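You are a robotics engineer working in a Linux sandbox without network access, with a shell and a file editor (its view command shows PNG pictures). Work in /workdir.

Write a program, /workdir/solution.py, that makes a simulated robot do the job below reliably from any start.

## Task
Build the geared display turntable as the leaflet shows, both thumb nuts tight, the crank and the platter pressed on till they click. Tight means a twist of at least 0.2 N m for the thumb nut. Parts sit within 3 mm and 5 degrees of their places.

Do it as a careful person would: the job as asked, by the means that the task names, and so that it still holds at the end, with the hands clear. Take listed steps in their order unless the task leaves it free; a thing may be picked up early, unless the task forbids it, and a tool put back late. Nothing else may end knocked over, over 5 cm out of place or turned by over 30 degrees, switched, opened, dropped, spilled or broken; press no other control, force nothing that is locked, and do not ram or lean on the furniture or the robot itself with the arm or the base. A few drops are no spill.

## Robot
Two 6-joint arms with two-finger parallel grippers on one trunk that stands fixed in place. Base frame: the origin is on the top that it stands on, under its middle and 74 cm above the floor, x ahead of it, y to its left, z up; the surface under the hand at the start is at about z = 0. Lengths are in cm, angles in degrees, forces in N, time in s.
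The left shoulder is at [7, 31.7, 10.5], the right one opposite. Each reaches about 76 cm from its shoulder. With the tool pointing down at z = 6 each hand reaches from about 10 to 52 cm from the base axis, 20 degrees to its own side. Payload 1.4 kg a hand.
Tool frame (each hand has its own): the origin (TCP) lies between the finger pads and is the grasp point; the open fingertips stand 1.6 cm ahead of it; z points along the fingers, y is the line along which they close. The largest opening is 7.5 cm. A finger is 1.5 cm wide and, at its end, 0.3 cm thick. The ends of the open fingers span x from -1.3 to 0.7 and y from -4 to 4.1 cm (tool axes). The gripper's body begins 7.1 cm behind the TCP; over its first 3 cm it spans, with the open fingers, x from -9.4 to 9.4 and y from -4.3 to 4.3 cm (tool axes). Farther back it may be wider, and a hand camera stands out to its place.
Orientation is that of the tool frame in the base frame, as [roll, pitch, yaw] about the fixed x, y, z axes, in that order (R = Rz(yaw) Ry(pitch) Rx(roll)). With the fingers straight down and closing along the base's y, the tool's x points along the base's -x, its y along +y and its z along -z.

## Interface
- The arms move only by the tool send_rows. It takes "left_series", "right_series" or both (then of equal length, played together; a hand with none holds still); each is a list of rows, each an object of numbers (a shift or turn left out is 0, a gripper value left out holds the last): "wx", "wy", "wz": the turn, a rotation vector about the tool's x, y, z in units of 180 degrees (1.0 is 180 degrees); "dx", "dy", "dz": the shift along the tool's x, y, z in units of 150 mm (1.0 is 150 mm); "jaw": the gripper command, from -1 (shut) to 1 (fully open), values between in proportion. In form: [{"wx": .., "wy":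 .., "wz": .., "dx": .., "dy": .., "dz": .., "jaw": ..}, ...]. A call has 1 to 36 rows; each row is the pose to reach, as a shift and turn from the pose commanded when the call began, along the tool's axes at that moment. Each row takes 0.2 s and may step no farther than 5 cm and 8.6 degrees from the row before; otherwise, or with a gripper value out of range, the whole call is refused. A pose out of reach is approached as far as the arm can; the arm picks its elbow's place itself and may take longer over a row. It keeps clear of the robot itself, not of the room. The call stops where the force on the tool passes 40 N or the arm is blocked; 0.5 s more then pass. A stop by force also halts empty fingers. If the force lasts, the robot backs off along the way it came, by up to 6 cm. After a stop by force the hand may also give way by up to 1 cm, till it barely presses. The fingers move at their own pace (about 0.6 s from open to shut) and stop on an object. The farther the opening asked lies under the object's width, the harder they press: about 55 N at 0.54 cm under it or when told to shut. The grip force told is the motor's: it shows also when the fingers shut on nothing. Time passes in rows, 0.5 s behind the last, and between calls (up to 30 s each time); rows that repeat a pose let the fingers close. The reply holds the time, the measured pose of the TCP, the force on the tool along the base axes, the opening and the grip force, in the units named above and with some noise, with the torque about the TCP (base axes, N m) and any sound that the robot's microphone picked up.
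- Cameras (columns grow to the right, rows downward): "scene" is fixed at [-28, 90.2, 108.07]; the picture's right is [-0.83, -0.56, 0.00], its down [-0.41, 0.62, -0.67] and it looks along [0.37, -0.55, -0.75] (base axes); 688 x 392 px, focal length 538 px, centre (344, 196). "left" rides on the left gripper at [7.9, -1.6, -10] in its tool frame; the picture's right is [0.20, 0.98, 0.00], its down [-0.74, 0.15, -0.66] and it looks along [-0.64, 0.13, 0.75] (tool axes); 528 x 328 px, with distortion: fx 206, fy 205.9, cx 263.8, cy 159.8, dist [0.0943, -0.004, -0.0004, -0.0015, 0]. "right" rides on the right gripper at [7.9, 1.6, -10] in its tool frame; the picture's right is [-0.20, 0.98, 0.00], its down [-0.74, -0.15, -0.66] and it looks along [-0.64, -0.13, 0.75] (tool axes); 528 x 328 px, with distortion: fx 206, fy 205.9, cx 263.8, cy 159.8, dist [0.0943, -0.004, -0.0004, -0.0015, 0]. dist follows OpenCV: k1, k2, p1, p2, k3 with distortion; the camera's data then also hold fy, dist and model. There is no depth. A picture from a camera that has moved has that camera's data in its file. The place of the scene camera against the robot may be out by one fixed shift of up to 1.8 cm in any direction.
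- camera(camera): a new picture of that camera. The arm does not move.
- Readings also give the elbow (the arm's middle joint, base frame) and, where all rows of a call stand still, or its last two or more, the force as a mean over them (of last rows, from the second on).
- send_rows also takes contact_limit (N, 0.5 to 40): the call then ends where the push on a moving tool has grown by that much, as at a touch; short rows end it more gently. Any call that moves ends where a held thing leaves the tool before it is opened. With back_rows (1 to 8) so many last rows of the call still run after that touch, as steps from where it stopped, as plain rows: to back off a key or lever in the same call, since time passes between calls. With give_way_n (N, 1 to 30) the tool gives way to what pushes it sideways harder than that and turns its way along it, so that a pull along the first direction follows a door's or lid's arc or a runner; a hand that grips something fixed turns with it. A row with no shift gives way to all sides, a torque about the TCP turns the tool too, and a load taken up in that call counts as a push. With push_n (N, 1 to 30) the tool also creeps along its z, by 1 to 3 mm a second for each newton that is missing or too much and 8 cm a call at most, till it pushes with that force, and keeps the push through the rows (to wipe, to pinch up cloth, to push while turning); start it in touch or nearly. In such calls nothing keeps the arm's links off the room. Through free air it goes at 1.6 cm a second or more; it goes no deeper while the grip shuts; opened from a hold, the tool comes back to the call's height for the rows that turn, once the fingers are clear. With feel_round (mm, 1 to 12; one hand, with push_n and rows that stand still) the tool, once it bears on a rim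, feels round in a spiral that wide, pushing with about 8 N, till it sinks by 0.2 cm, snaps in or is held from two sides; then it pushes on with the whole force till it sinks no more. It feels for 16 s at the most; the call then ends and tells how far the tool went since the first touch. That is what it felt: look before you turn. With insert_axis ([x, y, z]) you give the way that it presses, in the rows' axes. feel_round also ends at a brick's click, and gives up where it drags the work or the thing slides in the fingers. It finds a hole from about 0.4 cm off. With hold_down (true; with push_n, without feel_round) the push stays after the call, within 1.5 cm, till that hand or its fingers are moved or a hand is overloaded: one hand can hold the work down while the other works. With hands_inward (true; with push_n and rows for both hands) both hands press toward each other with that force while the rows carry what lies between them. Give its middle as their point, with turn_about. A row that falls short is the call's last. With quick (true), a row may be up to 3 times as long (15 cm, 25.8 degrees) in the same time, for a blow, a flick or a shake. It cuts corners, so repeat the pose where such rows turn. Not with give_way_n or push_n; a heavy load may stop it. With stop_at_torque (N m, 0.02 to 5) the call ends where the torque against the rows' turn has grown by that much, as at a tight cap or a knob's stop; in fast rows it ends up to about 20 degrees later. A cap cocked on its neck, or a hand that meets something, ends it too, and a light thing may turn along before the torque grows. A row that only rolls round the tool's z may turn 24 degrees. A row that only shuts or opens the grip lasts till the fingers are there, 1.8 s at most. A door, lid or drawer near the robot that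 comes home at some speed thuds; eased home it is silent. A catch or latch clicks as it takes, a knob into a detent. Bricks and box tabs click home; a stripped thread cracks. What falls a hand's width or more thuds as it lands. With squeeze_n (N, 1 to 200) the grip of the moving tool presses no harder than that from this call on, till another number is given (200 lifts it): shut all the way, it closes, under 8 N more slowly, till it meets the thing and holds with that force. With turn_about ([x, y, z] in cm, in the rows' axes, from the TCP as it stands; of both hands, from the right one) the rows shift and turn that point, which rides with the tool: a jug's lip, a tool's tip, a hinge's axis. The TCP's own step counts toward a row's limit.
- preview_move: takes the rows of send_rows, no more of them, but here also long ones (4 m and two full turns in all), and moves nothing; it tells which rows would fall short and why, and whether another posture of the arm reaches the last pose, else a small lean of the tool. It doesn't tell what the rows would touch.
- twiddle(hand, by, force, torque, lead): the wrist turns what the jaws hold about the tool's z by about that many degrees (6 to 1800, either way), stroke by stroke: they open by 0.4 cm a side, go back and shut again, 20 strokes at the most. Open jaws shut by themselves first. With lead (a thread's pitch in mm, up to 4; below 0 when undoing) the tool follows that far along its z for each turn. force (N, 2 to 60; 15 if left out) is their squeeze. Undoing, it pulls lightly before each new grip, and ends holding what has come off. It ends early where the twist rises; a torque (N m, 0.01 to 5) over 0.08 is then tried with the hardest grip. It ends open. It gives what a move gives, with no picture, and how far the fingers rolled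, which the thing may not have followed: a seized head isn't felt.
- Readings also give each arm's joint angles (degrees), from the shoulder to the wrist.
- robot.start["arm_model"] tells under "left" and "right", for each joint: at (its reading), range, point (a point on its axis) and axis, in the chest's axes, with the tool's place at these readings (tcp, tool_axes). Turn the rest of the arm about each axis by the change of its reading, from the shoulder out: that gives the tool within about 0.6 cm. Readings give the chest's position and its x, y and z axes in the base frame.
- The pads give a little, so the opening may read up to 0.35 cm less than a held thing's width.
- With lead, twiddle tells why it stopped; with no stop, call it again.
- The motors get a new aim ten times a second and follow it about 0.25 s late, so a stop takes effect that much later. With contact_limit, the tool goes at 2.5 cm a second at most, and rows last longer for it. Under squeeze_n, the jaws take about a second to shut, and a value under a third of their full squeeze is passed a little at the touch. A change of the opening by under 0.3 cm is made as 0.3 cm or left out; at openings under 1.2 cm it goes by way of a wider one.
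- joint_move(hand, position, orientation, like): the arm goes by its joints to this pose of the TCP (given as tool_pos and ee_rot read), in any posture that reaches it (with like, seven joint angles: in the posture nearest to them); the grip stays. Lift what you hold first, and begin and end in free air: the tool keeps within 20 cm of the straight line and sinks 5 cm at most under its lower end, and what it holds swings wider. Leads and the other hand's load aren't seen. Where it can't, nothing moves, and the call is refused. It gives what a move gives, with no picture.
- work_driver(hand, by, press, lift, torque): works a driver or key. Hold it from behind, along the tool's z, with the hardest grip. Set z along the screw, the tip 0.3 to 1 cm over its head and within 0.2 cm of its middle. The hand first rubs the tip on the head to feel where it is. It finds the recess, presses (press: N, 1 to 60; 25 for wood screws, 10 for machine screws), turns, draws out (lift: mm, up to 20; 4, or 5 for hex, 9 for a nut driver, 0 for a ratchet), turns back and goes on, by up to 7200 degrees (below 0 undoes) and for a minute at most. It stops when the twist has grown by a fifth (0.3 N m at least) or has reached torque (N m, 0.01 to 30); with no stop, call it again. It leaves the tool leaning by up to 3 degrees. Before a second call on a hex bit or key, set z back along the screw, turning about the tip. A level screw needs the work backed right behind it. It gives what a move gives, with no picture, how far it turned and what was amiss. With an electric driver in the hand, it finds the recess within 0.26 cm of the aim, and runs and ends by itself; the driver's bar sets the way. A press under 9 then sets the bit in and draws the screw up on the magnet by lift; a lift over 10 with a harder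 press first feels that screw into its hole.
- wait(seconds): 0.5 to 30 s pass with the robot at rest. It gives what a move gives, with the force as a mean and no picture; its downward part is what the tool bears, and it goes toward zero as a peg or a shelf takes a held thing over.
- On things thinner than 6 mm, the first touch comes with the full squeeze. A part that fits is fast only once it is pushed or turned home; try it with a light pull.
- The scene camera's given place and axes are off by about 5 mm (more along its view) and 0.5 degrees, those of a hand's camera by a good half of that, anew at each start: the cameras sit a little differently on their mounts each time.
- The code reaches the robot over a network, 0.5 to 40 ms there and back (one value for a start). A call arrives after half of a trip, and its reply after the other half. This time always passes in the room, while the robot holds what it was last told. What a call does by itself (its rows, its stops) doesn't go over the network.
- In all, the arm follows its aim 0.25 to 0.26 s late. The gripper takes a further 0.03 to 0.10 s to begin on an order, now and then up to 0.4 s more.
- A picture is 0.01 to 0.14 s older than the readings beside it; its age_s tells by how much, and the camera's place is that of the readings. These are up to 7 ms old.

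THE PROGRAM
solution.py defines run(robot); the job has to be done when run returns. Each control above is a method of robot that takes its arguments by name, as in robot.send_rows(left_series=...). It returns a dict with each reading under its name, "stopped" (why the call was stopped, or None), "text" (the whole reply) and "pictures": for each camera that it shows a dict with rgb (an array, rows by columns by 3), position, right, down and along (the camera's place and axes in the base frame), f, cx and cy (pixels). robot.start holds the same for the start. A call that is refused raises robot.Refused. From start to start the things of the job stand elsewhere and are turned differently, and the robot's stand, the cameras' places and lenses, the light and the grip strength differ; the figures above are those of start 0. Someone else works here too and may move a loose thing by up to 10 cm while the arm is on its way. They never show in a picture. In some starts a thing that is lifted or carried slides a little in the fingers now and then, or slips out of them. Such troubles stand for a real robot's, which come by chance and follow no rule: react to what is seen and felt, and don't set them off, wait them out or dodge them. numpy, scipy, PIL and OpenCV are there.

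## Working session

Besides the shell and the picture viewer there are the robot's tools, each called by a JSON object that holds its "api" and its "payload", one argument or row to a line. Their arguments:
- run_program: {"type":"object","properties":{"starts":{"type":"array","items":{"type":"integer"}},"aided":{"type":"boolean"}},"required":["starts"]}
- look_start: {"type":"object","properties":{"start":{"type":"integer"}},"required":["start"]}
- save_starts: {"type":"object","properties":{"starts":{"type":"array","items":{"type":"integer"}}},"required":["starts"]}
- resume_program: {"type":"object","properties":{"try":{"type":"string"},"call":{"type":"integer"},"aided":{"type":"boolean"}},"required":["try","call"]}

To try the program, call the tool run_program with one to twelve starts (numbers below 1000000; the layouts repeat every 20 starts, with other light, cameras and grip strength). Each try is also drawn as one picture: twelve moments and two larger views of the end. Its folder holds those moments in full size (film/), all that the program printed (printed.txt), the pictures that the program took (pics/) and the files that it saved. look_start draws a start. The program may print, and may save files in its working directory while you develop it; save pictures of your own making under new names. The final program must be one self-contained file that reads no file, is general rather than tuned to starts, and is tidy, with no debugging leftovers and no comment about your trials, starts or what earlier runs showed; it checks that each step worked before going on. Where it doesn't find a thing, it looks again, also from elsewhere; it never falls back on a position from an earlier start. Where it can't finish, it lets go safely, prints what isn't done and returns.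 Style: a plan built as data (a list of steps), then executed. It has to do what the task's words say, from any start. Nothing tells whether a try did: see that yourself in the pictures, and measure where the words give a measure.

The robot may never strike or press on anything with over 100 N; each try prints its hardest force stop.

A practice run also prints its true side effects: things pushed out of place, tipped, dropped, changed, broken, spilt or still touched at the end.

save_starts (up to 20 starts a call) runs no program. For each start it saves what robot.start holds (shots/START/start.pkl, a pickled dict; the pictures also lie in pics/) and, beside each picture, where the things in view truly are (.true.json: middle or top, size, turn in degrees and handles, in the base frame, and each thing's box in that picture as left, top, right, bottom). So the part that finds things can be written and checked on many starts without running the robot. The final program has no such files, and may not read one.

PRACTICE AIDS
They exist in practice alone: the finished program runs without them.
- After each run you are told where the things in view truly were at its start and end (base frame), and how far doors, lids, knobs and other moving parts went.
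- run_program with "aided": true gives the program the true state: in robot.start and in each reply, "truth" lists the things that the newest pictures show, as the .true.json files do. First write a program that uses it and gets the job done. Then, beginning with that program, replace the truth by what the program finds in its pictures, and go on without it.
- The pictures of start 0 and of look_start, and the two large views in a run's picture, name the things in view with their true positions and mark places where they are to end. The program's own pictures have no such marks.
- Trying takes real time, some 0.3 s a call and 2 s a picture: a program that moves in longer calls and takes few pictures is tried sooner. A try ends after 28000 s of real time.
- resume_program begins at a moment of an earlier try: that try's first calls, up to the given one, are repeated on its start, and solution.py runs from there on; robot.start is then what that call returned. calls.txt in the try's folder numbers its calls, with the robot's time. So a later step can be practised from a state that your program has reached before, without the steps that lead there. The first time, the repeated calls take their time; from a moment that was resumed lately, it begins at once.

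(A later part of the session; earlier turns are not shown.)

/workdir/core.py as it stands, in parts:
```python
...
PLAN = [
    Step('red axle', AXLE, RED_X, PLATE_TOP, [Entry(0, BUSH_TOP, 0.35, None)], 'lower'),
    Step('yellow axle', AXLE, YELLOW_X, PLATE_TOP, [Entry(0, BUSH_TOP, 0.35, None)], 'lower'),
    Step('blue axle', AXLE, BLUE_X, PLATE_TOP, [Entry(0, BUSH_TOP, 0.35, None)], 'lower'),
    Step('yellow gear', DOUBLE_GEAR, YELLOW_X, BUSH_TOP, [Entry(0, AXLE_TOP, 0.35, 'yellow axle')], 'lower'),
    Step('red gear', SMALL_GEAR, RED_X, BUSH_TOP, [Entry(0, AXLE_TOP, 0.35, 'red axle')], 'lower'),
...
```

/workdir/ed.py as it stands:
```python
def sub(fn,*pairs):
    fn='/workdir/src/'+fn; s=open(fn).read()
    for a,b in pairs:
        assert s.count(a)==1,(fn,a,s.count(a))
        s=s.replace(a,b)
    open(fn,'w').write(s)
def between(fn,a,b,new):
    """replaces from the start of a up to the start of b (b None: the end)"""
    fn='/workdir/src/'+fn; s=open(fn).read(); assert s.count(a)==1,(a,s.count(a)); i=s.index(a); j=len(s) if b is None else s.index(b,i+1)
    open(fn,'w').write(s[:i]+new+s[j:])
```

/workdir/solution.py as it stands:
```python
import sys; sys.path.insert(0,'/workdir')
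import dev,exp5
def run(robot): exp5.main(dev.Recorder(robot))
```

```bash
cd /workdir && cat src/i_handling.py
```

```text
# ---------------------------------------------------------------- picking and placing

PAD = np.array([0.1, 0.0, 1.6])     # where a gripped part's axis leaves the fingertips
RISE = 5.5      # from this far above, the hand comes straight down to a grip or a seat
PITCHES = (0, 10, 20, 30, -10, 40)
STEEP_PITCHES = (0, 15, -15, 30, -30, 38, -38, 46, -46, 55, -55, 75, -75, 90, -90)      # for a part that leans or lies
Grip = namedtuple('Grip', 'hand point pitch taking placing')


def grasp_pose(point, T, heading, pitch):
    """The tool's pose with its fingertips at a point of a part that stands at T."""
    R = tipped(T[:3, 2]) @ attitude(heading, pitch)
    return pose(apply(T, point + UP * 0.5 * abs(np.sin(pitch * DEG))) + UP * 0.2 * norm(T[:2, 2]) - R @ PAD, R)


def levelled(T):
    return pose(T[:3, 3], yawed(bearing(T[:3, 0])))


def opening_for(kind):
    return kind.width + 1.4


class Handling(Tracing):
    """Takes parts from the trays and brings them onto their seats."""

    def ease(self, hand, part, tool, clearance, spare=0, rise=RISE):
        """How well the hand can work at this pose and rise from it: 6 at best, -inf if it cannot."""
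        low = hand.joints_for(tool)
        room = 0 if low is None else min(hand.room(low), hand.chain.range[5, 1] - abs(low[5]) - spare)
        over = hand.joints_for(shifted(tool, UP * rise), low) if room > 1 else None
        high = self.above(hand, tool, low) if over is not None and hand.room(over) > 0.5 else None
        if high is None:
            return -np.inf
        fingers, rest, own = clearance(low, opening_for(part.kind), part.kind.width)
        rest = min(rest, *clearance(high, opening_for(part.kind))[1:])
        if fingers < 0.05 or rest < 0.4 or own < -3:
            return -np.inf
        leeway = 1.5 if own > 4.5 else hand.leeway(high, (over, low))
        cramped = np.inf if leeway < 0.5 else 3 * (1.5 - leeway) + max(0, 1.5 - own) / 3
        return min(fingers, 0.5) * 5 + min(rest, 1.5) + min(room, 12) / 6 - max(0, 4 - room) - cramped

    def best_heading(self, hand, part, T, point, pitch, choices, spare=0):
        """The worth of the best of some (heading, cost) for a grip on a part at T, and that heading."""
        clearance, best = self.surroundings(hand, but=part), (-np.inf, 0.0)
        tools = {heading: grasp_pose(point, T, heading, pitch) for heading, _ in choices}
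        for cost, heading in sorted((cost + (180 - lean(tools[heading])) / 24, heading) for heading, cost in choices):
            if best[0] > 6 - cost:
                break
            if lean(tools[heading]) > 118:
                best = max(best, (self.ease(hand, part, tools[heading], clearance, spare) - cost, heading))
        return best

    def round_grip(self, hand, part, start, seat, pitch):
        def around(T, tried=()):
            outward = bearing(T[:3, 3] - hand.shoulder)
            headings = (outward if lean(T) < 30 else bearing(T[:3, 2])) + np.arange(-180, 180, 15)
            swings = [abs(wrapped(bearing(tipped(T[:3, 2]) @ attitude(heading)[:, 1]) - 90 - outward)) for heading in headings]
            repeats = [sum(old.hand is hand and abs(wrapped(old.taking - heading)) < 10 for old in tried) for heading in headings]
            return [(heading, swing / 150 + repeat) for heading, swing, repeat in zip(headings, swings, repeats) if swing < 110]

        point = part.kind.grasp
        placing = self.best_heading(hand, part, seat, point, pitch, around(seat), 15 * bool(part.kind.wheels))
        taking = self.best_heading(hand, part, start, point, pitch, around(start, part.grips)) if np.isfinite(placing[0]) else placing
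        return taking[0] + placing[0], Grip(hand, point, pitch, taking[1], placing[1])

    def bridge_grip(self, hand, part, start, seat, pitch):
        """The bridge is gripped across; the fingers may come a little askew and square it as they shut."""
        options = []
        for way, (point, drawback) in itertools.product((0, 180), BRIDGE_GRASPS):
            placing = self.best_heading(hand, part, seat, point, pitch, [(bearing(seat[:3, 0]) + way, drawback)])
            skews = [(bearing(start[:3, 0]) + way + skew, abs(skew) / 6) for skew in range(-12, 13, 4)]
            taking = self.best_heading(hand, part, start, point, pitch, skews) if np.isfinite(placing[0]) else placing
            options.append((taking[0] + placing[0], Grip(hand, point, pitch, taking[1], placing[1])))
        return max(options, key=lambda option: option[0])

    def plan_grip(self, part, seat=None):
        """The best grip that serves both to take the part and to bring it to a seat, or None; without a seat, just to take it."""
        nearer = self.nearest_hand(part.T[:3, 3])
        nearer.send([nearer.aim] * 3, opening=opening_for(part.kind))       # the robot's guard goes by the present opening
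        choose, starts = self.bridge_grip if part.kind is BRIDGE else self.round_grip, [self.upright(part)]
        if part.kind in REVERSIBLE and lean(part.T) > 45:
            starts.append(flipped(part, part.T))
        best = (-np.inf, None, starts[0])
        for pitch in PITCHES if lean(part.T) < 10 else STEEP_PITCHES:
            if best[0] > 10.5 - abs(pitch) / 12:
                break
            for hand, start in itertools.product(self.hands.values(), starts):
                best = max(best, (*choose(hand, part, start, start if seat is None else seat, pitch), start), key=lambda option: option[0])
        if best[2] is not starts[0]:
            part.put(best[2])
        return best[1]

    def upright(self, part):
        return part.T if lean(part.T) > 2.5 else levelled(part.T)

    def refit_standing(self, hand, part, spread, thorough):
        """Looks at a part that is to be picked; tells whether it is where it was thought to be."""
        view = self.look(hand, part.carrier)
        T, spin = part.T, 2.5 if part.kind.wheels or part.kind is BRIDGE or lean(part.T) > 10 else 0.5
        root = spread_of((spread, spread, 0.12), (2.5, 2.5, spin))
        if part.kind is AXLE and lean(T) < 10:
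            root = spread_of((spread / 2, spread / 2, 0.1), (1, 1, spin))
        fit = self.fit_part(part, [view], T, root, thorough)
        if fit.share < 0.5 or fit.found < 14:
            return False
        part.put(hand.T @ hand.mount @ inverse(view.T) @ fit.T)
        return True

    def pick(self, part, grip):
        hand, opening, fallen = grip.hand, opening_for(part.kind), lean(part.T) > 45

        def tool(lift=0.0):
            T = self.upright(part)
            held = grasp_pose(grip.point, T, grip.taking, grip.pitch)
            return shifted(held, (UP if fallen else T[:3, 2]) * lift)

        above = apply(part.T, part.kind.corners)[:, 2].max() - apply(part.T, grip.point)[2] + 1.2
        part.grips.append(grip)
        self.park(self.other(hand))
        self.go(hand, tool(min(RISE, above + 2.5)), opening=opening + 2)
        if not self.refit_standing(hand, part, 0.4, True):
            raise Trouble('the %s is not where it was' % part.name)
        hand.send([hand.aim] * 2, opening=opening)
        self.move(hand, self.line(hand, tool(above), 1.0))
        self.refit_standing(hand, part, 0.15, False)
        self.move(hand, self.line(hand, tool(), 0.6))
        self.refit_standing(hand, part, 0.1, False)
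        hand.settle(self.line(hand, tool())[-1], TIPS, across=0.06, height=0.08)
        if fallen:
            hand.bear_down(TIPS, 0.5, 2)
        local, up = inverse(hand.T) @ part.T, UP if fallen else part.T[:3, 2]
        hand.send([hand.aim] * 3, opening=0, squeeze_n=200)
        if not hand.holds(part.kind):
            raise Trouble('the fingers missed the %s' % part.name)
        part.carrier, part.grip, part.share = hand, grip, float(fallen)
        part.local = part.grasped = self.between_pads(part, local)
        self.move(hand, self.line(hand, shifted(hand.T, up * 1.8), 0.3), learn=False, rest=0)

    def set_down(self, part):
        """Leaves the held part, leaning as it does, on a free patch that both hands reach if there is one."""
        hand, points = part.carrier, GROUND.reshape(-1, 3).copy()
        points[:, 2] = self.floor_at(points) + 0.35
        free = (np.min([body.distance(points) for body in self.standing()], 0) > 0.3) & (self.base.beyond(points) > 0)
        free &= (points[:, 0] > 14) & (points[:, 0] < self.leaflet())
        room = cv2.distanceTransform(free.reshape(GROUND.shape[:2]).astype(np.uint8), cv2.DIST_L2, 3) * CELL
        clearance, own = self.surroundings(hand), apply(part.local, part.kind.corners)
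        places = GROUND[::3, ::3][room[::3, ::3] > 3]
        for place, swing in itertools.product(sorted(places, key=lambda p: norm((p - (27, 0, 0)) * (2, 1, 0))), (0, 45, -45, 80, -80)):
            T = pose(rotation=yawed(bearing(place - hand.shoulder) + swing + 90 - bearing(hand.T[:3, 1])) @ hand.T[:3, :3])
            corners = apply(T, own)
            T[:3, 3] = np.r_[place[:2] - corners[:, :2].mean(0), self.floor_at(place) - corners[:, 2].min()]
            if sample(room, (apply(T, own)[:, 1::-1] - GROUND[0, 0, 1::-1]) / CELL).min() > 2.2 and \
                    self.ease(hand, part, shifted(T, UP * 0.6), clearance) > 3:
                self.go(hand, shifted(T, UP * 1.5))
                hand.bear_down(TIPS, 2.5, 3)
                self.open_up(hand, part)
                part.lose()
                self.rise(hand, 3)
                return
        raise Trouble('there is no room to set the %s down' % part.name)

    @staticmethod
    def open_up(hand, part):
        hand.send([hand.slack()] * 2)
        hand.send([hand.aim] * 2, opening=opening_for(part.kind))

    @staticmethod
    def between_pads(part, local):
        """A part's pose in the tool's frame once the pads have centred and squared it."""
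        grasp = apply(local, part.grip.point)
        R = turn(np.cross(local[:3, 2], unit(local[:3, 2] * (1, 0, 1)))) @ local[:3, :3]
        if part.kind is BRIDGE:
            R = turn(np.cross(R[:, 0], unit(R[:, 0] * (1, 0, 1)))) @ R
        return pose(grasp * (1, 0, 1) - R @ part.grip.point, R)

    def post(self, watcher, part, target, busy):
        """Takes the free hand to where its camera best complements the working one."""
        worker = self.other(watcher)
        busy = worker.shell(*busy)
        clearance, around = self.surroundings(watcher), self.standing()
        own = target - (worker.T @ worker.mount)[:3, 3]

        def blur(sight, share=1.0):
            known = 1e-6 * np.eye(3)
            for way, weight in ((own, 2.0), (sight, share)):
                sideways = unit(np.cross(way, UP))
                upward = np.cross(sideways, unit(way))
                known = known + weight / (way @ way) * (np.outer(sideways, sideways) + 0.12 * np.outer(upward, upward))
            return (np.diag(np.linalg.inv(known)) @ (1, 1, 0.1)) ** 0.5

        outward, options = bearing(target - watcher.shoulder), []
        for swing, pitch, distance, across in itertools.product(range(-75, 76, 25), (5, 20, 35, 50), (18, 22, 26, 31, 36), (-0.7, 0, 0.7)):
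            T = self.viewpoint(watcher, target, outward + swing, pitch, distance, (across, -0.25))
            if T[2, 3] > 6 and apart(np.c_[apply(T, HAND_BALLS[:, :3]), HAND_BALLS[:, 3]], busy[0]) > 2:
                options.append((blur(target - (T @ watcher.mount)[:3, 3]) * (1 + abs(swing) / 600), T))
        view, chosen, least = self.with_hands(copy.copy(watcher.lens), watcher), None, np.inf
        view.passing = [body for body in view.passing if body.name != part.name]
        for hope, T in sorted(options, key=lambda o: o[0]):
            if hope > least:
                break
            q = watcher.joints_for(T)
            if q is None or watcher.chain.room(q) < 3 or min(clearance(q, watcher.width)) < 2 or watcher.keeps_off(q, busy) < 0.5:
                continue
            view.T = T @ watcher.mount
            edges = apply(part.T, part.body().outline(view.eye)[0])
            plate = apply(self.base.T, self.base.shapes[0].outline(view.eye)[0])
            share = view.shows(edges[::3]).mean() * view.shows(np.array([target]), around).mean()
            value = blur(target - view.eye, share ** 2 * min(1, view.shows(plate[::5]).mean() / 0.7) ** 2 + 1e-3)
            value *= 1 + sum(np.exp(-(norm(view.eye - used) / 8) ** 2) for used in part.posts)
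            if value < least:
                try:
                    way = self.route(watcher, T)
                except Trouble:
                    continue
                if all(watcher.keeps_off(q, busy) > 0 for q in way):
                    chosen, least = way, value
        if chosen:
            back = chosen[-2::-1] + [watcher.q]
            self.move(watcher, chosen)
            watcher.way_back = back
            part.posts.append((watcher.T @ watcher.mount)[:3, 3])

    def stereo(self, hands):
        views = [view for view in [self.look(hand, self.base) for hand in hands] if view.anchor]
        if not views:
            raise Trouble('the base is not where it was')
        for view in views:
            view.T = self.base.T @ view.relative
            self.with_hands(view, view.hand)
        return views

    @staticmethod
    def doubt_at(view, point, depth):
        """The covariance of where a view places a thing at point; its distance is the least sure."""
        carry, sight = carried(point - view.eye), np.r_[unit(point - view.eye), 0, 0, 0]
        return carry @ view.doubt @ carry.T + depth ** 2 * np.outer(sight, sight)

    def refit_held(self, hand, part, views, sure):
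        """Finds where the part is over the base; it lies in the fingers as it did, unless it fits clearly better otherwise."""
        tool = views[-1].T @ inverse(hand.mount) if views[-1].hand is hand else hand.T
        T = tool @ self.between_pads(part, part.grasped)
        axes = np.c_[np.cross(tool[:3, 1], T[:3, 2]), tool[:3, 1], T[:3, 2]]
        lever = T[:3, 3] - apply(tool, (0, 0, 1))
        spin = 0.5 if part.kind is BRIDGE else 2.0
        own = self.doubt_at(views[-1], T[:3, 3], 0.15)
        both = own + self.doubt_at(views[0], T[:3, 3], 0.3)

        def attempt(slide, pivot, thorough):
            root = spread_of((slide, 0.035, 1.3 * slide), (0.55, pivot, spin), axes, lever)
            return self.fit_part(part, views, T, root, thorough, None if views[0].hand is hand else np.linalg.cholesky(both))

        fit = attempt(0.07, 1.0, False) if sure else attempt(0.2, 1.5, True)
        if fit.share < max(0.6, part.share - 0.08):
            slid = attempt(0.4, 5.0, True)
            if slid.share > fit.share + 0.05:
                fit, sure = slid, False
        if fit.share < 0.4 or fit.found < 14:
            if not sure:
                raise Trouble('the %s is not seen in the fingers' % part.name)
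            return
        part.local, part.share = inverse(tool) @ fit.T, fit.share
        part.amends = nudged(fit.T, own @ np.linalg.solve(both, fit.slip)) @ inverse(hand.T @ part.local)
        if not sure:
            part.grasped = part.local

    def meshed(self, part, T):
        """T turned the least that lets the part's teeth pass between those of its neighbour."""
        for other in self.parts:
            if other.fitted and other.kind is DOUBLE_GEAR and part.kind.wheels:
                own = part.kind.wheels[0]
                mate = next(w for w in other.kind.wheels if w.pitch != own.pitch)
                toward = bearing(other.T[:3, 3] - T[:3, 3]) * DEG
                places = [(angle - bearing(U[:3, 0]) * DEG - w.first) / w.pitch
                          for angle, U, w in ((toward, T, own), (toward + np.pi, other.T, mate))]
                return T @ pose(rotation=turn(UP * wrapped(sum(places) - 0.5, 1.0) * own.pitch))
        return T

    def refit_fitted(self, part, views):
        """Finds how a part on the base leans and is turned just now."""
        play = 0.3 if part.kind in (BRIDGE, SPACER, NUT) else 1.3
        root = spread_of((0.03, 0.03, 0.05), (play, play, 0.2 if part.kind is BRIDGE else 2))
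        fit = self.fit_part(part, views, part.T, root, thorough=False)
        if fit.share > 0.55 and fit.found > 14:
            part.put(fit.T)

    def lined_up(self, part, spot):
        """Where the held part should be for its origin to lie at a spot of the base."""
        T, goal = part.T, self.base.T @ pose(spot)
        if part.kind is BRIDGE:
            return goal
        return self.meshed(part, pose(goal[:3, 3], turn(np.cross(T[:3, 2], UP)) @ T[:3, :3]))

    def joints_to(self, part, spot):
        hand = part.carrier
        goal = hand.joints_for(self.lined_up(part, spot) @ inverse(part.T) @ hand.T, hand.q)
        if goal is None:
            raise Trouble('the %s cannot be brought to its place' % part.name)
        return goal

    def hover(self, part, spot, hole, height, across):
        """Brings the part to that height on the arc that leads through spot; tells whether it was there already."""
        hand, point = part.carrier, apply(part.local, hole)
        goal = self.joints_to(part, spot)
        goal[SHOULDER] += height / hand.chain.jacobian(goal, point)[1][2, SHOULDER]
        way, before = gap(hand.tool(goal), hand.T), hand.q
        if norm(way[:3]) > 0.4 or norm(way[3:]) > 2 * DEG:
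            self.move(hand, self.line(hand, hand.tool(goal), 0.5))
        hand.settle(goal, point, across, spin=0.3 if part.kind is BRIDGE else 0.8 if part.kind.wheels else 4.0)
        return before is hand.q

    def watch(self, part, sure=True):
        """Looks at the held part over the base with both cameras."""
        if not part.carrier.holds(part.kind):
            raise Trouble('the %s has left the fingers' % part.name)
        views = self.stereo([self.other(part.carrier), part.carrier])
        self.refit_held(part.carrier, part, views, sure)
        return views

    def sink(self, part, spot, force):
        """Lowers the held part along its pin to a spot; tells whether it got there."""
        hand = part.carrier
        if part.T[2, 3] - spot[2] > 0.4:
            goal = hand.tool(self.joints_to(part, spot + UP * 0.2))
            self.move(hand, self.line(hand, goal, 0.2), learn=False)
        return hand.bear_down(TIPS, part.T[2, 3] - spot[2], force)

    def plan_strokes(self, part, last):
        """The hand, pitch and falling headings of the longest clear stroke about a nut."""
        best = (-np.inf,)
        for hand, pitch in itertools.product((last, self.other(last)), (10, 20, 30)):
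            cost = 40 * (hand is not last) + pitch
            if best[0] >= 180 - cost:
                continue
            clearance, T = self.surroundings(hand, but=part), levelled(part.T)
            headings = bearing(T[:3, 3] - hand.shoulder) + np.arange(114, -115, -6)
            eases = [self.ease(hand, part, grasp_pose(NUT.grasp, T, heading, pitch), clearance, rise=3) for heading in headings]
            for count in range(31, 7, -1):
                spans = np.lib.stride_tricks.sliding_window_view(eases, count).min(1)
                if spans.max() > 3.5:
                    first = (spans - 0.01 * abs(np.arange(len(spans)) - len(spans) // 2)).argmax()
                    best = max(best, (6 * (count - 1) - cost, hand, pitch, headings[first:first + count]), key=lambda b: b[0])
                    break
        if len(best) == 1:
            raise Trouble('no hand can turn the %s' % part.name)
        return best[1:]
```

```bash
cd /workdir && cat src/a_geom.py src/d_arm.py
```

```text
import contextlib
import copy
import itertools
import re
from collections import namedtuple

import cv2
import numpy as np
from scipy.linalg import block_diag
from scipy.spatial import ConvexHull
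from scipy.spatial.transform import Rotation

# ---------------------------------------------------------------- poses (4 x 4 matrices, cm)

UP = np.array([0.0, 0.0, 1.0])
DEG = np.pi / 180


def pose(position=(0, 0, 0), rotation=None):
    T = np.eye(4)
    T[:3, 3] = position
    if rotation is not None:
        T[:3, :3] = rotation
    return T


def turn(vector):
    return cv2.Rodrigues(np.asarray(vector, float))[0]


def turn_vector(R):
    return Rotation.from_matrix(R).as_rotvec()


def yawed(degrees):
    return turn(UP * degrees * DEG)


def tipped(axis):
    """The least rotation that takes the vertical to axis."""
    return turn(unit(np.cross(UP, axis)) * np.arccos(np.clip(axis[2], -1, 1)))


def inverse(T):
    return pose(-T[:3, :3].T @ T[:3, 3], T[:3, :3].T)


def apply(T, points):
    return np.asarray(points, float) @ T[:3, :3].T + T[:3, 3]


def nudged(T, twist):
    """T shifted by twist[:3] and turned about its own origin by twist[3:], in the outer axes."""
    return pose(T[:3, 3] + twist[:3], turn(twist[3:]) @ T[:3, :3])


def gap(A, B):
    """The twist that nudges B onto A."""
    return np.r_[A[:3, 3] - B[:3, 3], turn_vector(A[:3, :3] @ B[:3, :3].T)]


def shifted(T, shift):
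    return pose(T[:3, 3] + shift, T[:3, :3])


def spun(T, centre, degrees):
    """T turned about the vertical through centre."""
    return pose(centre, yawed(degrees)) @ pose(-centre) @ T


def norm(v):
    return np.linalg.norm(v, axis=-1)


def unit(v):
    v = np.asarray(v, float)
    return v / (norm(v)[..., None] + 1e-12)


def bearing(v):
    return np.arctan2(v[1], v[0]) / DEG


def wrapped(angle, period=360.0):
    return (angle + period / 2) % period - period / 2


def lean(T):
    """Degrees between T's z and the vertical."""
    return np.arccos(np.clip(T[2, 2], -1, 1)) / DEG


def true_rotation(M):
    u, _, vt = np.linalg.svd(M)
    return u @ vt


# ---------------------------------------------------------------- arms

JOINTS = [0, 1, 3, 4, 5, 6]
DOWN = np.diag([-1.0, 1.0, -1.0])
STIFFNESS = np.array([80, 80, 80, 10, 10, 10.0])       # N m per radian
FRICTION = np.array([0.45, 1.05, 1.0, 0.8, 0.8, 0.85])  # degrees by which a moving joint trails
SCATTER = np.array([0.07, 0.18, 0.2, 0.12, 0.07, 0.12])  # degrees by which a joint's landing varies
WOBBLE = 2.5 * np.array([1, 1, -1, 1, 1, 1])
SHOULDER = 1
FULL_OPENING = 7.5


class Trouble(Exception):
    """A step did not go as it should."""


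class Chain:
    """Kinematics of one arm, in joint readings (degrees)."""

    def __init__(self, model, chest):
        self.zero = np.array(model['at'])[JOINTS]
        self.range = np.array(model['range'])[JOINTS]
        self.points = apply(chest, np.array(model['point'])[JOINTS])
        self.axes = unit(np.array(model['axis'])[JOINTS]) @ chest[:3, :3].T
        self.home = chest @ pose(model['tcp'], true_rotation(np.array(model['tool_axes']).T))

    def links(self, q):
        """Tool pose, and each joint's point and axis."""
        R, t, points, axes = np.eye(3), np.zeros(3), np.zeros((6, 3)), np.zeros((6, 3))
        for k, angle in enumerate((q - self.zero) * DEG):
            points[k], axes[k] = R @ self.points[k] + t, R @ self.axes[k]
            R = R @ turn(self.axes[k] * angle)
            t = points[k] - R @ self.points[k]
        return pose(t, R) @ self.home, points, axes

    def tool(self, q):
        return self.links(q)[0]

    def jacobian(self, q, point=(0, 0, 0)):
        """Tool pose, and the twist of a point of the tool per degree of each joint."""
        T, points, axes = self.links(q)
        return T, np.c_[np.cross(axes, apply(T, point) - points), axes].T * DEG

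    def solve(self, T, q):
        q = np.array(q, float)
        for _ in range(30):
            here, J = self.jacobian(q)
            miss = gap(T, here)
            if abs(miss).max() < 2e-5:
                return q
            step = np.linalg.lstsq(J, miss, rcond=1e-6)[0]
            q += step * min(1, 25 / abs(step).max())
        return None

    def room(self, q):
        """Degrees left to the nearest joint limit."""
        return min((q - self.range[:, 0]).min(), (self.range[:, 1] - q).min())


class Arm:
    """Drives one arm by its joint readings, leading each joint by the angle that friction costs."""

    def __init__(self, link, side):
        start = link.reading
        self.link, self.side = link, side
        self.chain = Chain(start['arm_model'][side], pose(start['chest position'], np.array(start['chest axes']).T))
        self.shoulder = self.chain.points[0]
        self.q = self.chain.zero
        self.read()
        self.command = self.chain.tool(self.q)
        self.aim, self.astray = self.q.copy(), False
        self.trail = np.array([-FRICTION, FRICTION])
        link.arms.append(self)

    def __getitem__(self, name):
        return self.link.reading[self.side + '_' + name]

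    def read(self):
        told = pose(self['tool_pos'], Rotation.from_euler('xyz', self['ee_rot'], degrees=True).as_matrix())
        angles = np.array(self['joint angles'])[JOINTS]
        T, J = self.chain.jacobian(angles)
        weight = np.r_[[1 / 0.015] * 3, [1 / (0.05 * DEG)] * 3][:, None]
        self.q = angles + np.linalg.lstsq(np.vstack([J * weight, np.eye(6) / 0.05]),
                                          np.r_[gap(told, T) * weight[:, 0], np.zeros(6)], rcond=None)[0]
        self.width = self['grip_width']

    def find_aim(self):
        """Rows count from an aim that a stop leaves unknown; a wobble in free air tells it, as friction evens out."""
        middle, leads = np.clip(self.q, self.chain.range[:, 0] + 4, self.chain.range[:, 1] - 4), []
        for way in (1, -1, 1, -1, 1):
            self.must(self.send([middle + way * WOBBLE] * 2))
            leads.append(self.aim - self.q)
        self.aim = self.aim - np.mean(leads[1:], 0)
        self.command, self.astray = self.chain.tool(self.aim), False
        self.trail = np.array([-FRICTION, FRICTION])

    def halted(self, aim=None):
        self.aim = self.q.copy() if aim is None else aim
        self.command, self.astray = self.chain.tool(self.aim), True

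    def series(self, poses, opening=None):
        """The robot's rows for these poses of the tool."""
        jaw = {} if opening is None else {'jaw': float(np.clip(2 * opening / FULL_OPENING - 1, -1, 1))}
        steps = [inverse(self.command) @ T for T in poses]
        numbers = [np.r_[step[:3, 3] / 15, turn_vector(step[:3, :3]) / np.pi].tolist() for step in steps]
        return {self.side + '_series': [dict(zip(('dx', 'dy', 'dz', 'wx', 'wy', 'wz'), row), **jaw) for row in numbers]}

    def send(self, aims, opening=None, **options):
        """Plays joint aims as rows; returns why the robot stopped, or None."""
        path, last = [], self.aim
        for q in aims:
            q = np.clip(q, self.chain.range[:, 0] + 0.3, self.chain.range[:, 1] - 0.3)
            step = gap(self.chain.tool(q), self.chain.tool(last))
            n = int(max(norm(step[:3]) / 4.5, norm(step[3:]) / DEG / 7.8)) + 1
            path += [last + (q - last) * k / n for k in range(1, n + 1)]
            last = q
        for first in range(0, len(path), 36):
            chunk = path[first:first + 36]
            reply = self.link.call('send_rows', **self.series(map(self.chain.tool, chunk), opening), **options)
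            short = re.search(r'out of reach.*?row (\d+)', reply['text'])
            if reply['stopped'] or short:
                self.halted(None if reply['stopped'] else ([self.aim] + chunk)[min(int(short[1]) - 1, len(chunk))])
                return reply['stopped'] or 'out of reach'
            self.command, self.aim = self.chain.tool(chunk[-1]), chunk[-1]
        return None

    def must(self, stopped):
        if stopped:
            raise Trouble('the %s hand was stopped: %s' % (self.side, stopped))

    def slack(self):
        """The aim at which no joint is pulled either way."""
        return self.q + self.trail.mean(0)

    def follow(self, path, rest=2, learn=True, extra=0.0, **options):
        """Moves the joints along a path of readings; extra is added to the aims, as for a push."""
        start, last, aims = self.q.copy(), self.q.copy(), []
        pull = np.zeros(6)
        for q in path:
            pull = np.clip(pull + (q - last) / 0.04, -1, 1)
            aims.append(q + self.trail.mean(0) + pull * np.diff(self.trail, axis=0)[0] / 2)
            last = q
        aims = list(np.array(aims) + extra)
        stopped = self.send(aims + aims[-1:] * rest, **options)
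        if learn and not stopped and not self.astray:
            for j in np.flatnonzero((abs(pull) > 0.99) & (abs(self.q - start) > 0.5)):
                way = int(pull[j] > 0)
                known = pull[j] * (0.65 * self.trail[way, j] + 0.35 * (self.aim[j] - self.q[j]))
                self.trail[way, j] = pull[j] * np.clip(known, 0.2 * FRICTION[j], 2.0 * FRICTION[j])
        return stopped

    def correction(self, goal, point, tolerance):
        """The joint steps that best bring a point of the tool to where it is at the joint goal, and the miss.

        What a swing of the shoulder would mend counts as height. Each joint that moves lands a little off,
        so only those move that are worth it.
        """
        J = self.chain.jacobian(self.q, point)[1]
        J[:2] -= np.outer(J[:2, SHOULDER] / J[2, SHOULDER], J[2])
        J /= tolerance[:, None]
        miss = J @ (goal - self.q)
        best, least = np.zeros(6), np.inf
        for count in range(1, 7):
            for chosen in map(list, itertools.combinations(range(6), count)):
                part = J[:, chosen]
                step = np.linalg.solve(part.T @ part + 0.3 * np.eye(count), part.T @ miss)
                cost = ((miss - part @ step) ** 2).sum() + ((part * SCATTER[chosen]) ** 2).sum() + 0.3 * step @ step
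                if cost < least and abs(step).min() > 0.04:
                    best, least = np.zeros(6), cost
                    best[chosen] = step
        return best, norm(miss)

    def settle(self, goal, point=(0, 0, 0), across=0.04, height=0.15, spin=3.0, tries=12):
        """Nudges the joints until a point of the tool is that near to its goal; a joint that sticks is led farther."""
        tolerance, boost = np.array([across, across, height, 1.0 * DEG, 1.0 * DEG, spin * DEG]), np.zeros(6)
        for attempt in range(tries):
            step, miss = self.correction(goal, point, tolerance)
            if miss < 1.1 + 0.7 * attempt / tries or not step.any():
                break
            before = self.q
            boost *= boost * step >= 0
            self.must(self.follow([self.q + step], rest=1, learn=False, extra=boost * (step != 0)))
            gained = (self.q - before) * np.sign(step)
            boost = np.where(gained < 0.5 * abs(step), boost + 0.13 * np.sign(step), boost * (step == 0))

    def bear_down(self, point, depth, force, done=lambda: False):
        """Lowers a point of the tool by the shoulder alone, which keeps it on a known arc.

        Tells whether it sank by depth before the push reached force.
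        """
        def height():
            return apply(self.chain.tool(self.q), point)[2]

        goal, rest, wanted = height() - depth, self.slack(), self.q[SHOULDER]
        per_newton = self.push_aim(-UP, point)
        lever = -self.chain.jacobian(self.q, point)[1][2, SHOULDER]
        while height() > goal and not done():
            push = (wanted - self.q[SHOULDER]) / per_newton[SHOULDER]
            if push > force:
                return False
            wanted = max(wanted, self.q[SHOULDER]) + np.clip(height() - goal + 0.1, 0.2, 0.35) / lever
            aim = rest + per_newton * max(0.0, push - 1)
            aim[SHOULDER] = wanted + self.trail[1, SHOULDER]
            self.must(self.send([(self.aim + aim) / 2, aim]))
        return True

    def wiggle(self, point, force, strength):
        """Presses a point of the tool down while side forces of that strength (N), and twists to match, rock it to and fro."""
        rest, phases = self.slack(), np.arange(30) * 2 * np.pi
        loads = [self.push_aim((strength * np.cos(a / 7), strength * np.sin(a / 7), -force), point,
                               (0, 0, 0.06 * strength * np.sin(a / 10))) for a in phases]
        self.must(self.send([rest + load + np.clip(load / 0.1, -1, 1) * FRICTION for load in loads]))
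        self.must(self.send([self.slack()] * 2))

    def push_aim(self, force, point=(0, 0, 0), torque=(0, 0, 0), q=None):
        """How far the aims must lie beyond the joints for a force (N) at a point of the tool, and a torque (N m)."""
        J = self.chain.jacobian(self.q if q is None else q, point)[1] / DEG
        return J.T @ np.r_[np.asarray(force) / 100, torque] / STIFFNESS / DEG


class Link:
    """The robot with its latest readings, and the number of clicks that it has heard."""

    clicks = 0

    def __init__(self, robot):
        self.robot, self.reading, self.arms = robot, dict(robot.start), []

    def call(self, name, **arguments):
        try:
            reply = getattr(self.robot, name)(**arguments)
        except self.robot.Refused as refusal:
            raise Trouble('the robot refused a move: %s' % refusal) from refusal
        self.clicks += bool(re.search('snap|click', str(reply.get('heard'))))
        if 'clock' in reply:
            self.reading.update(reply)
            for arm in self.arms:
                arm.read()
        return reply
```

```bash
cd /workdir && cat src/e_kit.py src/b_solids.py; cat build.py stub_plain.py
```

```text
# ---------------------------------------------------------------- the kit, as the leaflet draws it

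RED_X, YELLOW_X, BLUE_X, STUD_X = -4.5, -0.5, 3.5, 8.8      # along the base
PLATE_TOP, FOOT_TOP, BUSH_TOP, STUD_TOP = 1.0, 1.7, 2.3, 5.6
TRAY_FLOOR = 0.5
AXLE_TOP, RED_TOP, BLUE_TOP, BRIDGE_SEAT, NUT_SEAT = 5.3, 6.1, 7.3, 4.2, 4.7
RACK_PLACES = [(x, -6.2, 0.8) for x in (-1, 3, 7)]
PEGS = [(-7.2, 4), (-0.5, 4), (7, 4), (-3.8, -1.4), (3, -1.4)]
BRIDGE_REST = (0, -7.2, 1.4)


def base_solids():
    solids = [block((-10.8, 10.8), (-4.8, 4.8), (0.3, PLATE_TOP), 'flank', top='plate', trust=(1, 0.4))]
    for x, colour in ((RED_X, 'red'), (YELLOW_X, 'yellow'), (BLUE_X, 'blue')):
        solids += [Cylinder(1.12, PLATE_TOP, PLATE_TOP + 0.01, colour, (x, 0), trust=(1, 0, 0)),
                   Cylinder(0.68, PLATE_TOP, BUSH_TOP - 0.02, 'brass', (x, 0), trust=(1, 1, 0.5)),
                   bore(0.32, BUSH_TOP - 0.02, (x, 0), 0.3)]
    corners = np.arange(6) * np.pi / 3
    for x in (-STUD_X, STUD_X):
        solids += [prism(np.c_[x + 0.97 * np.cos(corners), 0.97 * np.sin(corners)], PLATE_TOP, FOOT_TOP,
                         'steel', 'bright', trust=(0.5, 0), step=0.25),
                   Cylinder(0.29, FOOT_TOP, STUD_TOP - 0.02, 'steel', (x, 0), trust=(0.7, 0.7, 0))]
    return solids


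def tray_solids(x, y):
    walls = [((-x, x), (-y, 0.3 - y)), ((-x, x), (y - 0.3, y)), ((-x, 0.3 - x), (-y, y)), ((x - 0.3, x), (-y, y))]
    return [block((-x, x), (-y, y), (0, TRAY_FLOOR), 'tray', trust=(0, 1), step=0.7)] + \
        [block(*wall, (0, 0.9), 'tray', trust=(1, 0), step=0.7) for wall in walls]


def pinion(z0, z1, colour):
    return Wheel(14, 1.55, 1.15, (0.21, 0.40), z0, z1, 'dark ' + colour, colour)


def wheel(z0, z1, colour):
    return Wheel(26, 2.75, 2.35, (0.23, 0.38), z0, z1, 'dark ' + colour, colour, phase=0.5)


def shaft(z0, z1, colour):
    return [Cylinder(0.58, z0, z1, 'dark ' + colour, top=colour, trust=(1, 1, 0.3)), bore(0.29, z1)]


def hub(radius, z1, paint):
    return Cylinder(radius, 0, z1, paint, trust=(0.3, 0.3, 0.3))


Spot = namedtuple('Spot', 'colour height radius')


class Kind:
    """A sort of part, with its origin under its middle.

    grip is its width between the fingers and the height of their tips. spot is the disc of colour that gives it away,
    and telltale the body that has this colour. plain is the part without what tells how it is turned.
    """

    def __init__(self, name, side, solids, grip, spot):
        self.name, self.side, self.spot = name, side, spot
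        self.width, self.grasp = grip[0], UP * grip[1]
        self.body = self.telltale = Body(name, solids)
        self.plain = Body(name, [s.toothless(0.5) if isinstance(s, Wheel) else s for s in solids])
        self.wheels = [s for s in solids if isinstance(s, Wheel)]
        self.corners = np.vstack([s.corners() for s in solids])
        self.height = self.corners[:, 2].max()


AXLE = Kind('axle', 'left', [Cylinder(0.295, 0.03, 4.28, 'steel', top='bright')], (0.6, 2.6), Spot('steel', 2, 0.3))
DOUBLE_GEAR = Kind('double gear', 'left', [
    wheel(0, 0.8, 'yellow'), pinion(0.8, 1.7, 'yellow'), Cylinder(0.55, 1.7, 1.8, 'yellow', trust=(0, 0, 0)),
    bore(0.29, 1.8)], (3.05, 0.9), Spot('yellow', 0.6, 2.6))
SMALL_GEAR = Kind('small gear', 'left', [pinion(0, 0.77, 'red'), *shaft(0.77, 3.76, 'red')], (1.2, 2.0), Spot('red', 0.6, 1.4))
TALL_GEAR = Kind('tall gear', 'left', [hub(0.6, 0.95, 'dark blue'), wheel(0.95, 1.7, 'blue'), *shaft(1.7, 4.98, 'blue')],
                 (1.2, 3.0), Spot('blue', 1.4, 2.6))
SPACER = Kind('spacer', 'left', [Cylinder(0.78, 0, 2.48, 'black', top='soot'), bore(0.32, 2.48)],
              (1.6, 1.35), Spot('black', 1.25, 0.9))
BRIDGE_HOLES = [(-STUD_X, 0.33), (YELLOW_X, 0.33), (STUD_X, 0.33), (RED_X, 0.63), (BLUE_X, 0.63)]
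BRIDGE = Kind('bridge', 'right', [block((-10, 10), (-1.32, 1.32), (0, 0.5), 'sheet', top='bright', trust=(1, 0.4)),
                                  *(bore(radius, 0.5, (x, 0)) for x, radius in BRIDGE_HOLES)], (2.6, -0.15), Spot('black', 0.5, 0.6))
BRIDGE.telltale = Body('holes', [Cylinder(radius, 0.4, 0.6, 'hole', (x, 0)) for x, radius in BRIDGE_HOLES])
BRIDGE_GRASPS = [((-2.4, 0, -0.3), 0), ((-4.5, 0, -0.3), 1), ((0, 0, -0.1), 2), ((2.4, 0, -0.1), 5),
                 ((-2.4, 0, 0.1), 7)]       # each with its drawback
NUT = Kind('thumb nut', 'right', [hub(0.7, 0.55, 'brass'), Cylinder(1.27, 0.55, 1.4, 'brass', top='dark brass'),
                                  bore(0.28, 1.4, trust=0.3)],
           (2.55, 0.45), Spot('yellow', 1.0, 1.3))
CRANK = Kind('crank', 'right', [hub(0.93, 0.38, 'dark red'), Cylinder(1.78, 0.38, 1.2, 'red'),
                                Cylinder(0.4, 1.5, 2.75, 'black', (-1.2, 0))], (3.6, 0.3), Spot('red', 0.9, 1.8))
PLATTER = Kind('platter', 'right', [
    hub(0.9, 1.0, 'white'), Cylinder(4.0, 1.0, 1.5, 'white'), Cylinder(0.69, 1.5, 3.6, 'knob', trust=(0.6, 0.6, 0))],
    (1.4, 1.9), Spot('white', 1.3, 4.0))
CRANK.plain = Body('crank', CRANK.body.solids[:2])
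REVERSIBLE = (AXLE, SPACER)

BASE = [Body('base', base_solids())]
GEAR_TRAY = [Body('gear tray', tray_solids(11.07, 9.57), by_tint=True),
             Body('rack', [block((-2.42, 8.42), (-7, -5.4), (TRAY_FLOOR, 1.9), 'rack', top='bright', trust=(1, 0.5)),
                           *(bore(0.33, 1.9, at[:2], 0) for at in RACK_PLACES)]),
             Body('pegs', [Cylinder(0.22, TRAY_FLOOR, 1.8, 'rack', at, trust=(0, 0, 0)) for at in PEGS])]
PLATTER_TRAY = [Body('platter tray', tray_solids(12.07, 10.57), by_tint=True),
                Body('posts', [Cylinder(0.55, TRAY_FLOOR, 1.3, 'tray', at, trust=(0, 0, 0)) for at in ((-7, 5.5), (5.5, 4))]
                     + [block((x - 0.5, x + 0.5), (-9.1, -5.3), (TRAY_FLOOR, 1.4), 'tray', trust=(0, 0)) for x in (-6.5, 6.5)])]


# ---------------------------------------------------------------- the robot's own shape

TIPS = np.array([0.0, 0.0, 1.6])
FINGER_SECTIONS = [(1.6, 0.66, -0.41, 0.0, 0.27), (0.4, 0.70, -1.53, 0.0, 0.465), (-1.13, 0.71, -2.88, 0.08, 0.73),
                   (-3.0, 0.73, -4.57, 0.19, 1.485), (-4.6, 0.74, -5.61, 0.2, 2.14)]   # z, two x, inner and outer y


def finger(side):
    rings = [[(near, side * inner, z), (near, side * outer, z), (far, side * outer, z), (far, side * inner, z)]
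             for z, near, far, inner, outer in FINGER_SECTIONS]
    lengthwise, tip = [(i, i + 4, 1) for i in range(4)], [(i, (i + 1) % 4, 1) for i in range(4)]
    solids = [Hull(a + b, 'finger', edges=lengthwise + (tip if k == 0 else []), step=0.15)
              for k, (a, b) in enumerate(zip(rings, rings[1:]))]
    return Body('finger %d' % side, solids + [block((-6.5, 0.9), sorted((0, side * 2.9)), (-7, -4.6), 'finger', trust=(0, 0))])


def finger_points():
    z, near, far, _, outer = np.array(FINGER_SECTIONS[::-1] + [(1.6, 0.66, -0.41, 0.0, 0.27)]).T
    points = []
    for level in (1.6, 1.1, 0.5, -0.2, -1.1, -2, -3, -4.6):
        a, b, y = (np.interp(level, z, v) for v in (near, far, outer))
        points += [(x, y, level) for x in np.linspace(a, b, int((a - b) / 0.8) + 2)] + [(a, 0, level), (b, 0, level)]
    return np.array(points)


FINGERS = {side: finger(side) for side in (-1, 1)}
FINGER_POINTS = finger_points()
PALM = Body('palm', [block((-9.4, 0.9), (-6.5, 6.5), (-11, -6.3), 'finger', trust=(0, 0)),
                     block((-8, -1), (-3.5, 3.5), (-24, -11), 'finger', trust=(0, 0))])
HAND_BALLS = np.array([(x, y, -8.6, 2.0) for x in (-7.4, -4.2, -1) for y in (-3.6, 0, 3.6)]
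                      + [(x, y, -11, 2.6) for x in (3, 7.3) for y in (-1.4, 1.4)]
                      + [(-4.5, 0, -13, 3.8), (6.5, 0, -13.5, 3.2)])      # x, y, z and radius in the tool's frame
MAST = Body('mast', [Cylinder(5.5, 0, 7, 'unknown', trust=(0, 0, 0)), Cylinder(3, 7, 150, 'unknown', trust=(0, 0, 0))])


def hand_bodies(T, width):
    return [FINGERS[side].at(T @ pose((0, side * width / 2, 0))) for side in (-1, 1)] + [PALM.at(T)]


# ---------------------------------------------------------------- solids

PAINTS = {  # usual colour, and by how much the light may change it
    'wood': (215, 185, 135, 0), 'plate': (70, 72, 75, 0), 'flank': (95, 85, 65, 0), 'tray': (160, 167, 175, 0),
    'red': (200, 42, 42, 0), 'dark red': (140, 28, 28, 0), 'blue': (40, 95, 205, 0), 'dark blue': (25, 62, 145, 0),
    'yellow': (228, 178, 32, 0), 'dark yellow': (150, 112, 12, 0), 'brass': (150, 108, 30, 0),
    'black': (40, 40, 40, 0), 'soot': (62, 62, 62, 30), 'white': (200, 198, 190, 150), 'knob': (200, 198, 190, 150),
    'hole': (12, 10, 8, 0), 'finger': (66, 64, 60, 0), 'rack': (130, 134, 140, 90),
    'steel': (125, 120, 112, 105), 'sheet': (150, 150, 150, 170), 'bright': (215, 215, 218, 150), 'unknown': (128, 128, 128, 500),
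    'dark brass': (80, 60, 16, 250),
}
PAINT = {name: k for k, name in enumerate(PAINTS)}
COLOUR, DOUBT = np.hsplit(np.array(list(PAINTS.values()), float), [3])


def tint(rgb):
    """Colour with the brightness taken out."""
    return 700 * (rgb + 10) / (rgb.sum(-1, keepdims=True) + 30)


class Cylinder:
    """Upright cylinder; trust weighs its top rim, flanks and bottom rim as edges to look for."""

    def __init__(self, radius, z0, z1, paint, at=(0, 0), top=None, trust=(1, 1, 1), count=None):
        self.radius, self.z0, self.z1, self.at = radius, z0, z1, np.array(at, float)
        self.paint, self.top, self.trust = PAINT[paint], PAINT[top or paint], trust
        self.count = count or (int(np.clip(radius * 32, 16, 72)), int((z1 - z0) / 0.17))

    def outline(self, eye):
        around, along = self.count
        a = np.arange(around) * 2 * np.pi / around
        ring = self.at + self.radius * np.c_[np.cos(a), np.sin(a)]
        tangent = np.c_[-np.sin(a), np.cos(a), np.zeros(around)]
        to_eye = eye[:2] - self.at
        half = np.arccos(min(1.0, self.radius / max(norm(to_eye), 1e-6)))
        heights = self.z0 + (self.z1 - self.z0) * (np.arange(along) + 0.5) / max(along, 1)
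        pieces = [(np.c_[ring, np.full(around, self.z1)], tangent, self.trust[0]),
                  (np.c_[ring, np.full(around, self.z0)], tangent, self.trust[2])]
        for side in (-1, 1):
            b = bearing(to_eye) * DEG + side * half
            foot = self.at + self.radius * np.array([np.cos(b), np.sin(b)])
            pieces.append((np.c_[np.tile(foot, (along, 1)), heights], np.tile(UP, (along, 1)), self.trust[1]))
        return [piece for piece in pieces if piece[2] and len(piece[0])]

    def hit(self, eye, rays):
        o = eye[:2] - self.at
        a = rays[:, 0] ** 2 + rays[:, 1] ** 2 + 1e-12
        b = rays[:, :2] @ o
        root = b * b - a * (o @ o - self.radius ** 2)
        half = np.sqrt(np.maximum(root, 0))
        dz = np.where(abs(rays[:, 2]) < 1e-9, 1e-9, rays[:, 2])
        t0, t1 = (self.z0 - eye[2]) / dz, (self.z1 - eye[2]) / dz
        wall, cap = (-b - half) / a, np.minimum(t0, t1)
        enter = np.maximum(wall, cap)
        inside = (root > 0) & (enter > 0) & (enter <= np.minimum((-b + half) / a, np.maximum(t0, t1)))
        return np.where(inside, enter, np.inf), np.where(cap > wall, self.top, self.paint)

    def distance(self, points):
        out = np.stack([norm(points[:, :2] - self.at) - self.radius,
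                        np.maximum(points[:, 2] - self.z1, self.z0 - points[:, 2])], -1)
        return norm(np.maximum(out, 0)) + np.minimum(out.max(-1), 0)

    def corners(self):
        a = np.arange(12) * np.pi / 6
        ring = self.at + self.radius * np.c_[np.cos(a), np.sin(a)]
        return np.vstack([np.c_[ring, np.full(12, z)] for z in (self.z0, self.z1)])


class Wheel(Cylinder):
    """Toothed wheel; widths are a tooth's at its tip and root, phase is the first tooth's place in pitches."""

    def __init__(self, teeth, radius, root, widths, z0, z1, paint, top, phase=0.0, trust=(1, 0.5)):
        super().__init__(radius, z0, z1, paint, top=top)
        self.pitch, self.radii = 2 * np.pi / teeth, (radius, root)
        self.halves = (widths[0] / 2 / radius, widths[1] / 2 / root)
        self.first = phase * self.pitch
        middles = self.first + np.arange(teeth) * self.pitch
        self.pieces = []
        for z, weight in zip((z1, z0), trust):
            for side in (-1, 1):
                tip, foot = (np.c_[r * np.cos(middles + side * a), r * np.sin(middles + side * a), np.full(teeth, z)]
                             for r, a in zip(self.radii, self.halves))
                self.pieces += [(tip + (foot - tip) * share, unit(foot - tip), weight) for share in (0.25, 0.55)]

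    def toothless(self, trust):
        disc = Cylinder(np.mean(self.radii), self.z0, self.z1, 'unknown', trust=(trust,) * 3)
        disc.paint, disc.top = self.paint, self.top
        return disc

    def outline(self, eye):
        return self.pieces

    def hit(self, eye, rays):
        enter, _ = super().hit(eye, rays)
        depth, paint = np.full(len(rays), np.inf), np.full(len(rays), self.paint)
        near = np.flatnonzero(np.isfinite(enter))
        t = enter[near, None] + np.linspace(1e-4, 1.3, 16)
        p = eye + rays[near, None] * t[..., None]
        angle = abs(wrapped(np.arctan2(p[..., 1], p[..., 0]) - self.first, self.pitch))
        inside = (norm(p[..., :2]) < np.interp(angle, self.halves, self.radii)) & (p[..., 2] >= self.z0)
        first, rows = inside.argmax(1), np.arange(len(near))
        depth[near] = np.where(inside.any(1), t[rows, first], np.inf)
        paint[near[p[rows, first, 2] > self.z1 - 1e-3]] = self.top
        return depth, paint


class Hull:
    """Convex solid; edges lists (from, to, trust) of the corners to look for."""

    def __init__(self, points, paint, top=None, edges=(), step=0.4):
        self.points, self.making = np.array(points, float), (paint, top, edges, step)
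        self.planes = np.unique(ConvexHull(self.points).equations.round(6), axis=0)
        self.paints = np.where(self.planes[:, 2] > 0.99, PAINT[top or paint], PAINT[paint])
        self.pieces = []
        for i, j, trust in edges:
            a, b = self.points[i], self.points[j]
            n = max(1, int(norm(b - a) / step + 0.37))
            if trust:
                self.pieces.append((a + np.outer((np.arange(n) + 0.5) / n, b - a),
                                    np.tile(unit(b - a), (n, 1)), trust))

    def outline(self, eye):
        return self.pieces

    def hit(self, eye, rays):
        slope = rays @ self.planes[:, :3].T
        slope[abs(slope) < 1e-9] = 1e-9
        t = -(self.planes[:, :3] @ eye + self.planes[:, 3]) / slope
        entering = np.where(slope < 0, t, -np.inf)
        enter, leave = entering.max(1), np.where(slope > 0, t, np.inf).min(1)
        return np.where((enter > 0) & (enter <= leave), enter, np.inf), self.paints[entering.argmax(1)]

    def moved(self, shift):
        return Hull(self.points + shift, *self.making)

    def distance(self, points):
        return (points @ self.planes[:, :3].T + self.planes[:, 3]).max(1)

    def corners(self):
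        return self.points


def prism(polygon, z0, z1, paint, top=None, trust=(1, 1), step=0.4):
    n = len(polygon)
    points = [(x, y, z) for z in (z1, z0) for x, y in polygon]
    edges = [(k * n + i, k * n + (i + 1) % n, trust[k]) for k in (0, 1) for i in range(n)]
    return Hull(points, paint, top, edges, step)


def block(x, y, z, paint, **more):
    return prism([(x[0], y[0]), (x[1], y[0]), (x[1], y[1]), (x[0], y[1])], z[0], z[1], paint, **more)


def bore(radius, z, at=(0, 0), trust=1):
    return Cylinder(radius, z, z + 0.004, 'hole', at, trust=(trust, 0, 0))


class Body:
    """Solids that move together; by_tint if its edges are to be sought by hue alone."""

    def __init__(self, name, solids, T=None, by_tint=False):
        self.name, self.solids, self.by_tint = name, solids, by_tint
        self.T = np.eye(4) if T is None else T
        corners = np.vstack([s.corners() for s in solids])
        self.middle = (corners.min(0) + corners.max(0)) / 2
        self.reach = norm(corners - self.middle).max() * 1.05

    def at(self, T, name=None):
        other = copy.copy(self)
        other.T, other.name = T, name or self.name
        return other

    def distance(self, points):
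        own = apply(inverse(self.T), points)
        return np.min([s.distance(own) for s in self.solids], 0)

    def outline(self, eye):
        """Edge points and tangents (own frame) seen from eye (outer frame), with their trust."""
        eye = apply(inverse(self.T), eye)
        pieces = [piece for s in self.solids for piece in s.outline(eye)] + [(np.zeros((0, 3)),) * 2 + (0,)]
        return (np.vstack([p[0] for p in pieces]), np.vstack([p[1] for p in pieces]),
                np.concatenate([np.full(len(p[0]), float(p[2])) for p in pieces]))


def cast(bodies, eye, rays):
    """Distance, paint and body number of what each unit ray from eye meets first."""
    depth = np.full(len(rays), np.inf)
    paint = np.where(rays[:, 2] < -0.2, PAINT['wood'], PAINT['unknown'])
    owner = np.full(len(rays), -1)
    for k, body in enumerate(bodies):
        to_middle = apply(body.T, body.middle) - eye
        near = np.flatnonzero(to_middle @ to_middle - (rays @ to_middle) ** 2 < body.reach ** 2)
        if not len(near):
            continue
        own_eye, own_rays = apply(inverse(body.T), eye), rays[near] @ body.T[:3, :3]
        for solid in body.solids:
            t, p = solid.hit(own_eye, own_rays)
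            first = t < depth[near]
            depth[near[first]], paint[near[first]], owner[near[first]] = t[first], p[first], k
    return depth, paint, owner
import glob,sys
def source(): return ''.join(open(f).read() for f in sorted(glob.glob('/workdir/src/*.py')))
if __name__=='__main__':
    open('/workdir/core.py','w').write(source())
import sys; sys.path.insert(0,'/workdir')
import dev
def run(robot): dev.main(dev.Recorder(robot))
```

```bash
cd /workdir && python - <<'E'
from ed import sub
sub('a_geom.py',("import contextlib\n",'''"""Builds the geared display turntable.

The hands' cameras find the base, the trays and the parts by fitting models of their edges, and the same fits
correct what the arms' readings miss. PLAN, near the end, lists the steps; Job checks each one before it goes on.
"""
import contextlib
'''))
E
python build.py; cp core.py solution.py; python -m pyflakes solution.py 2>/dev/null; python -c "import solution; print(len(solution.PLAN))"; cp solution.py old/solution_037.py
```

```text
13
```

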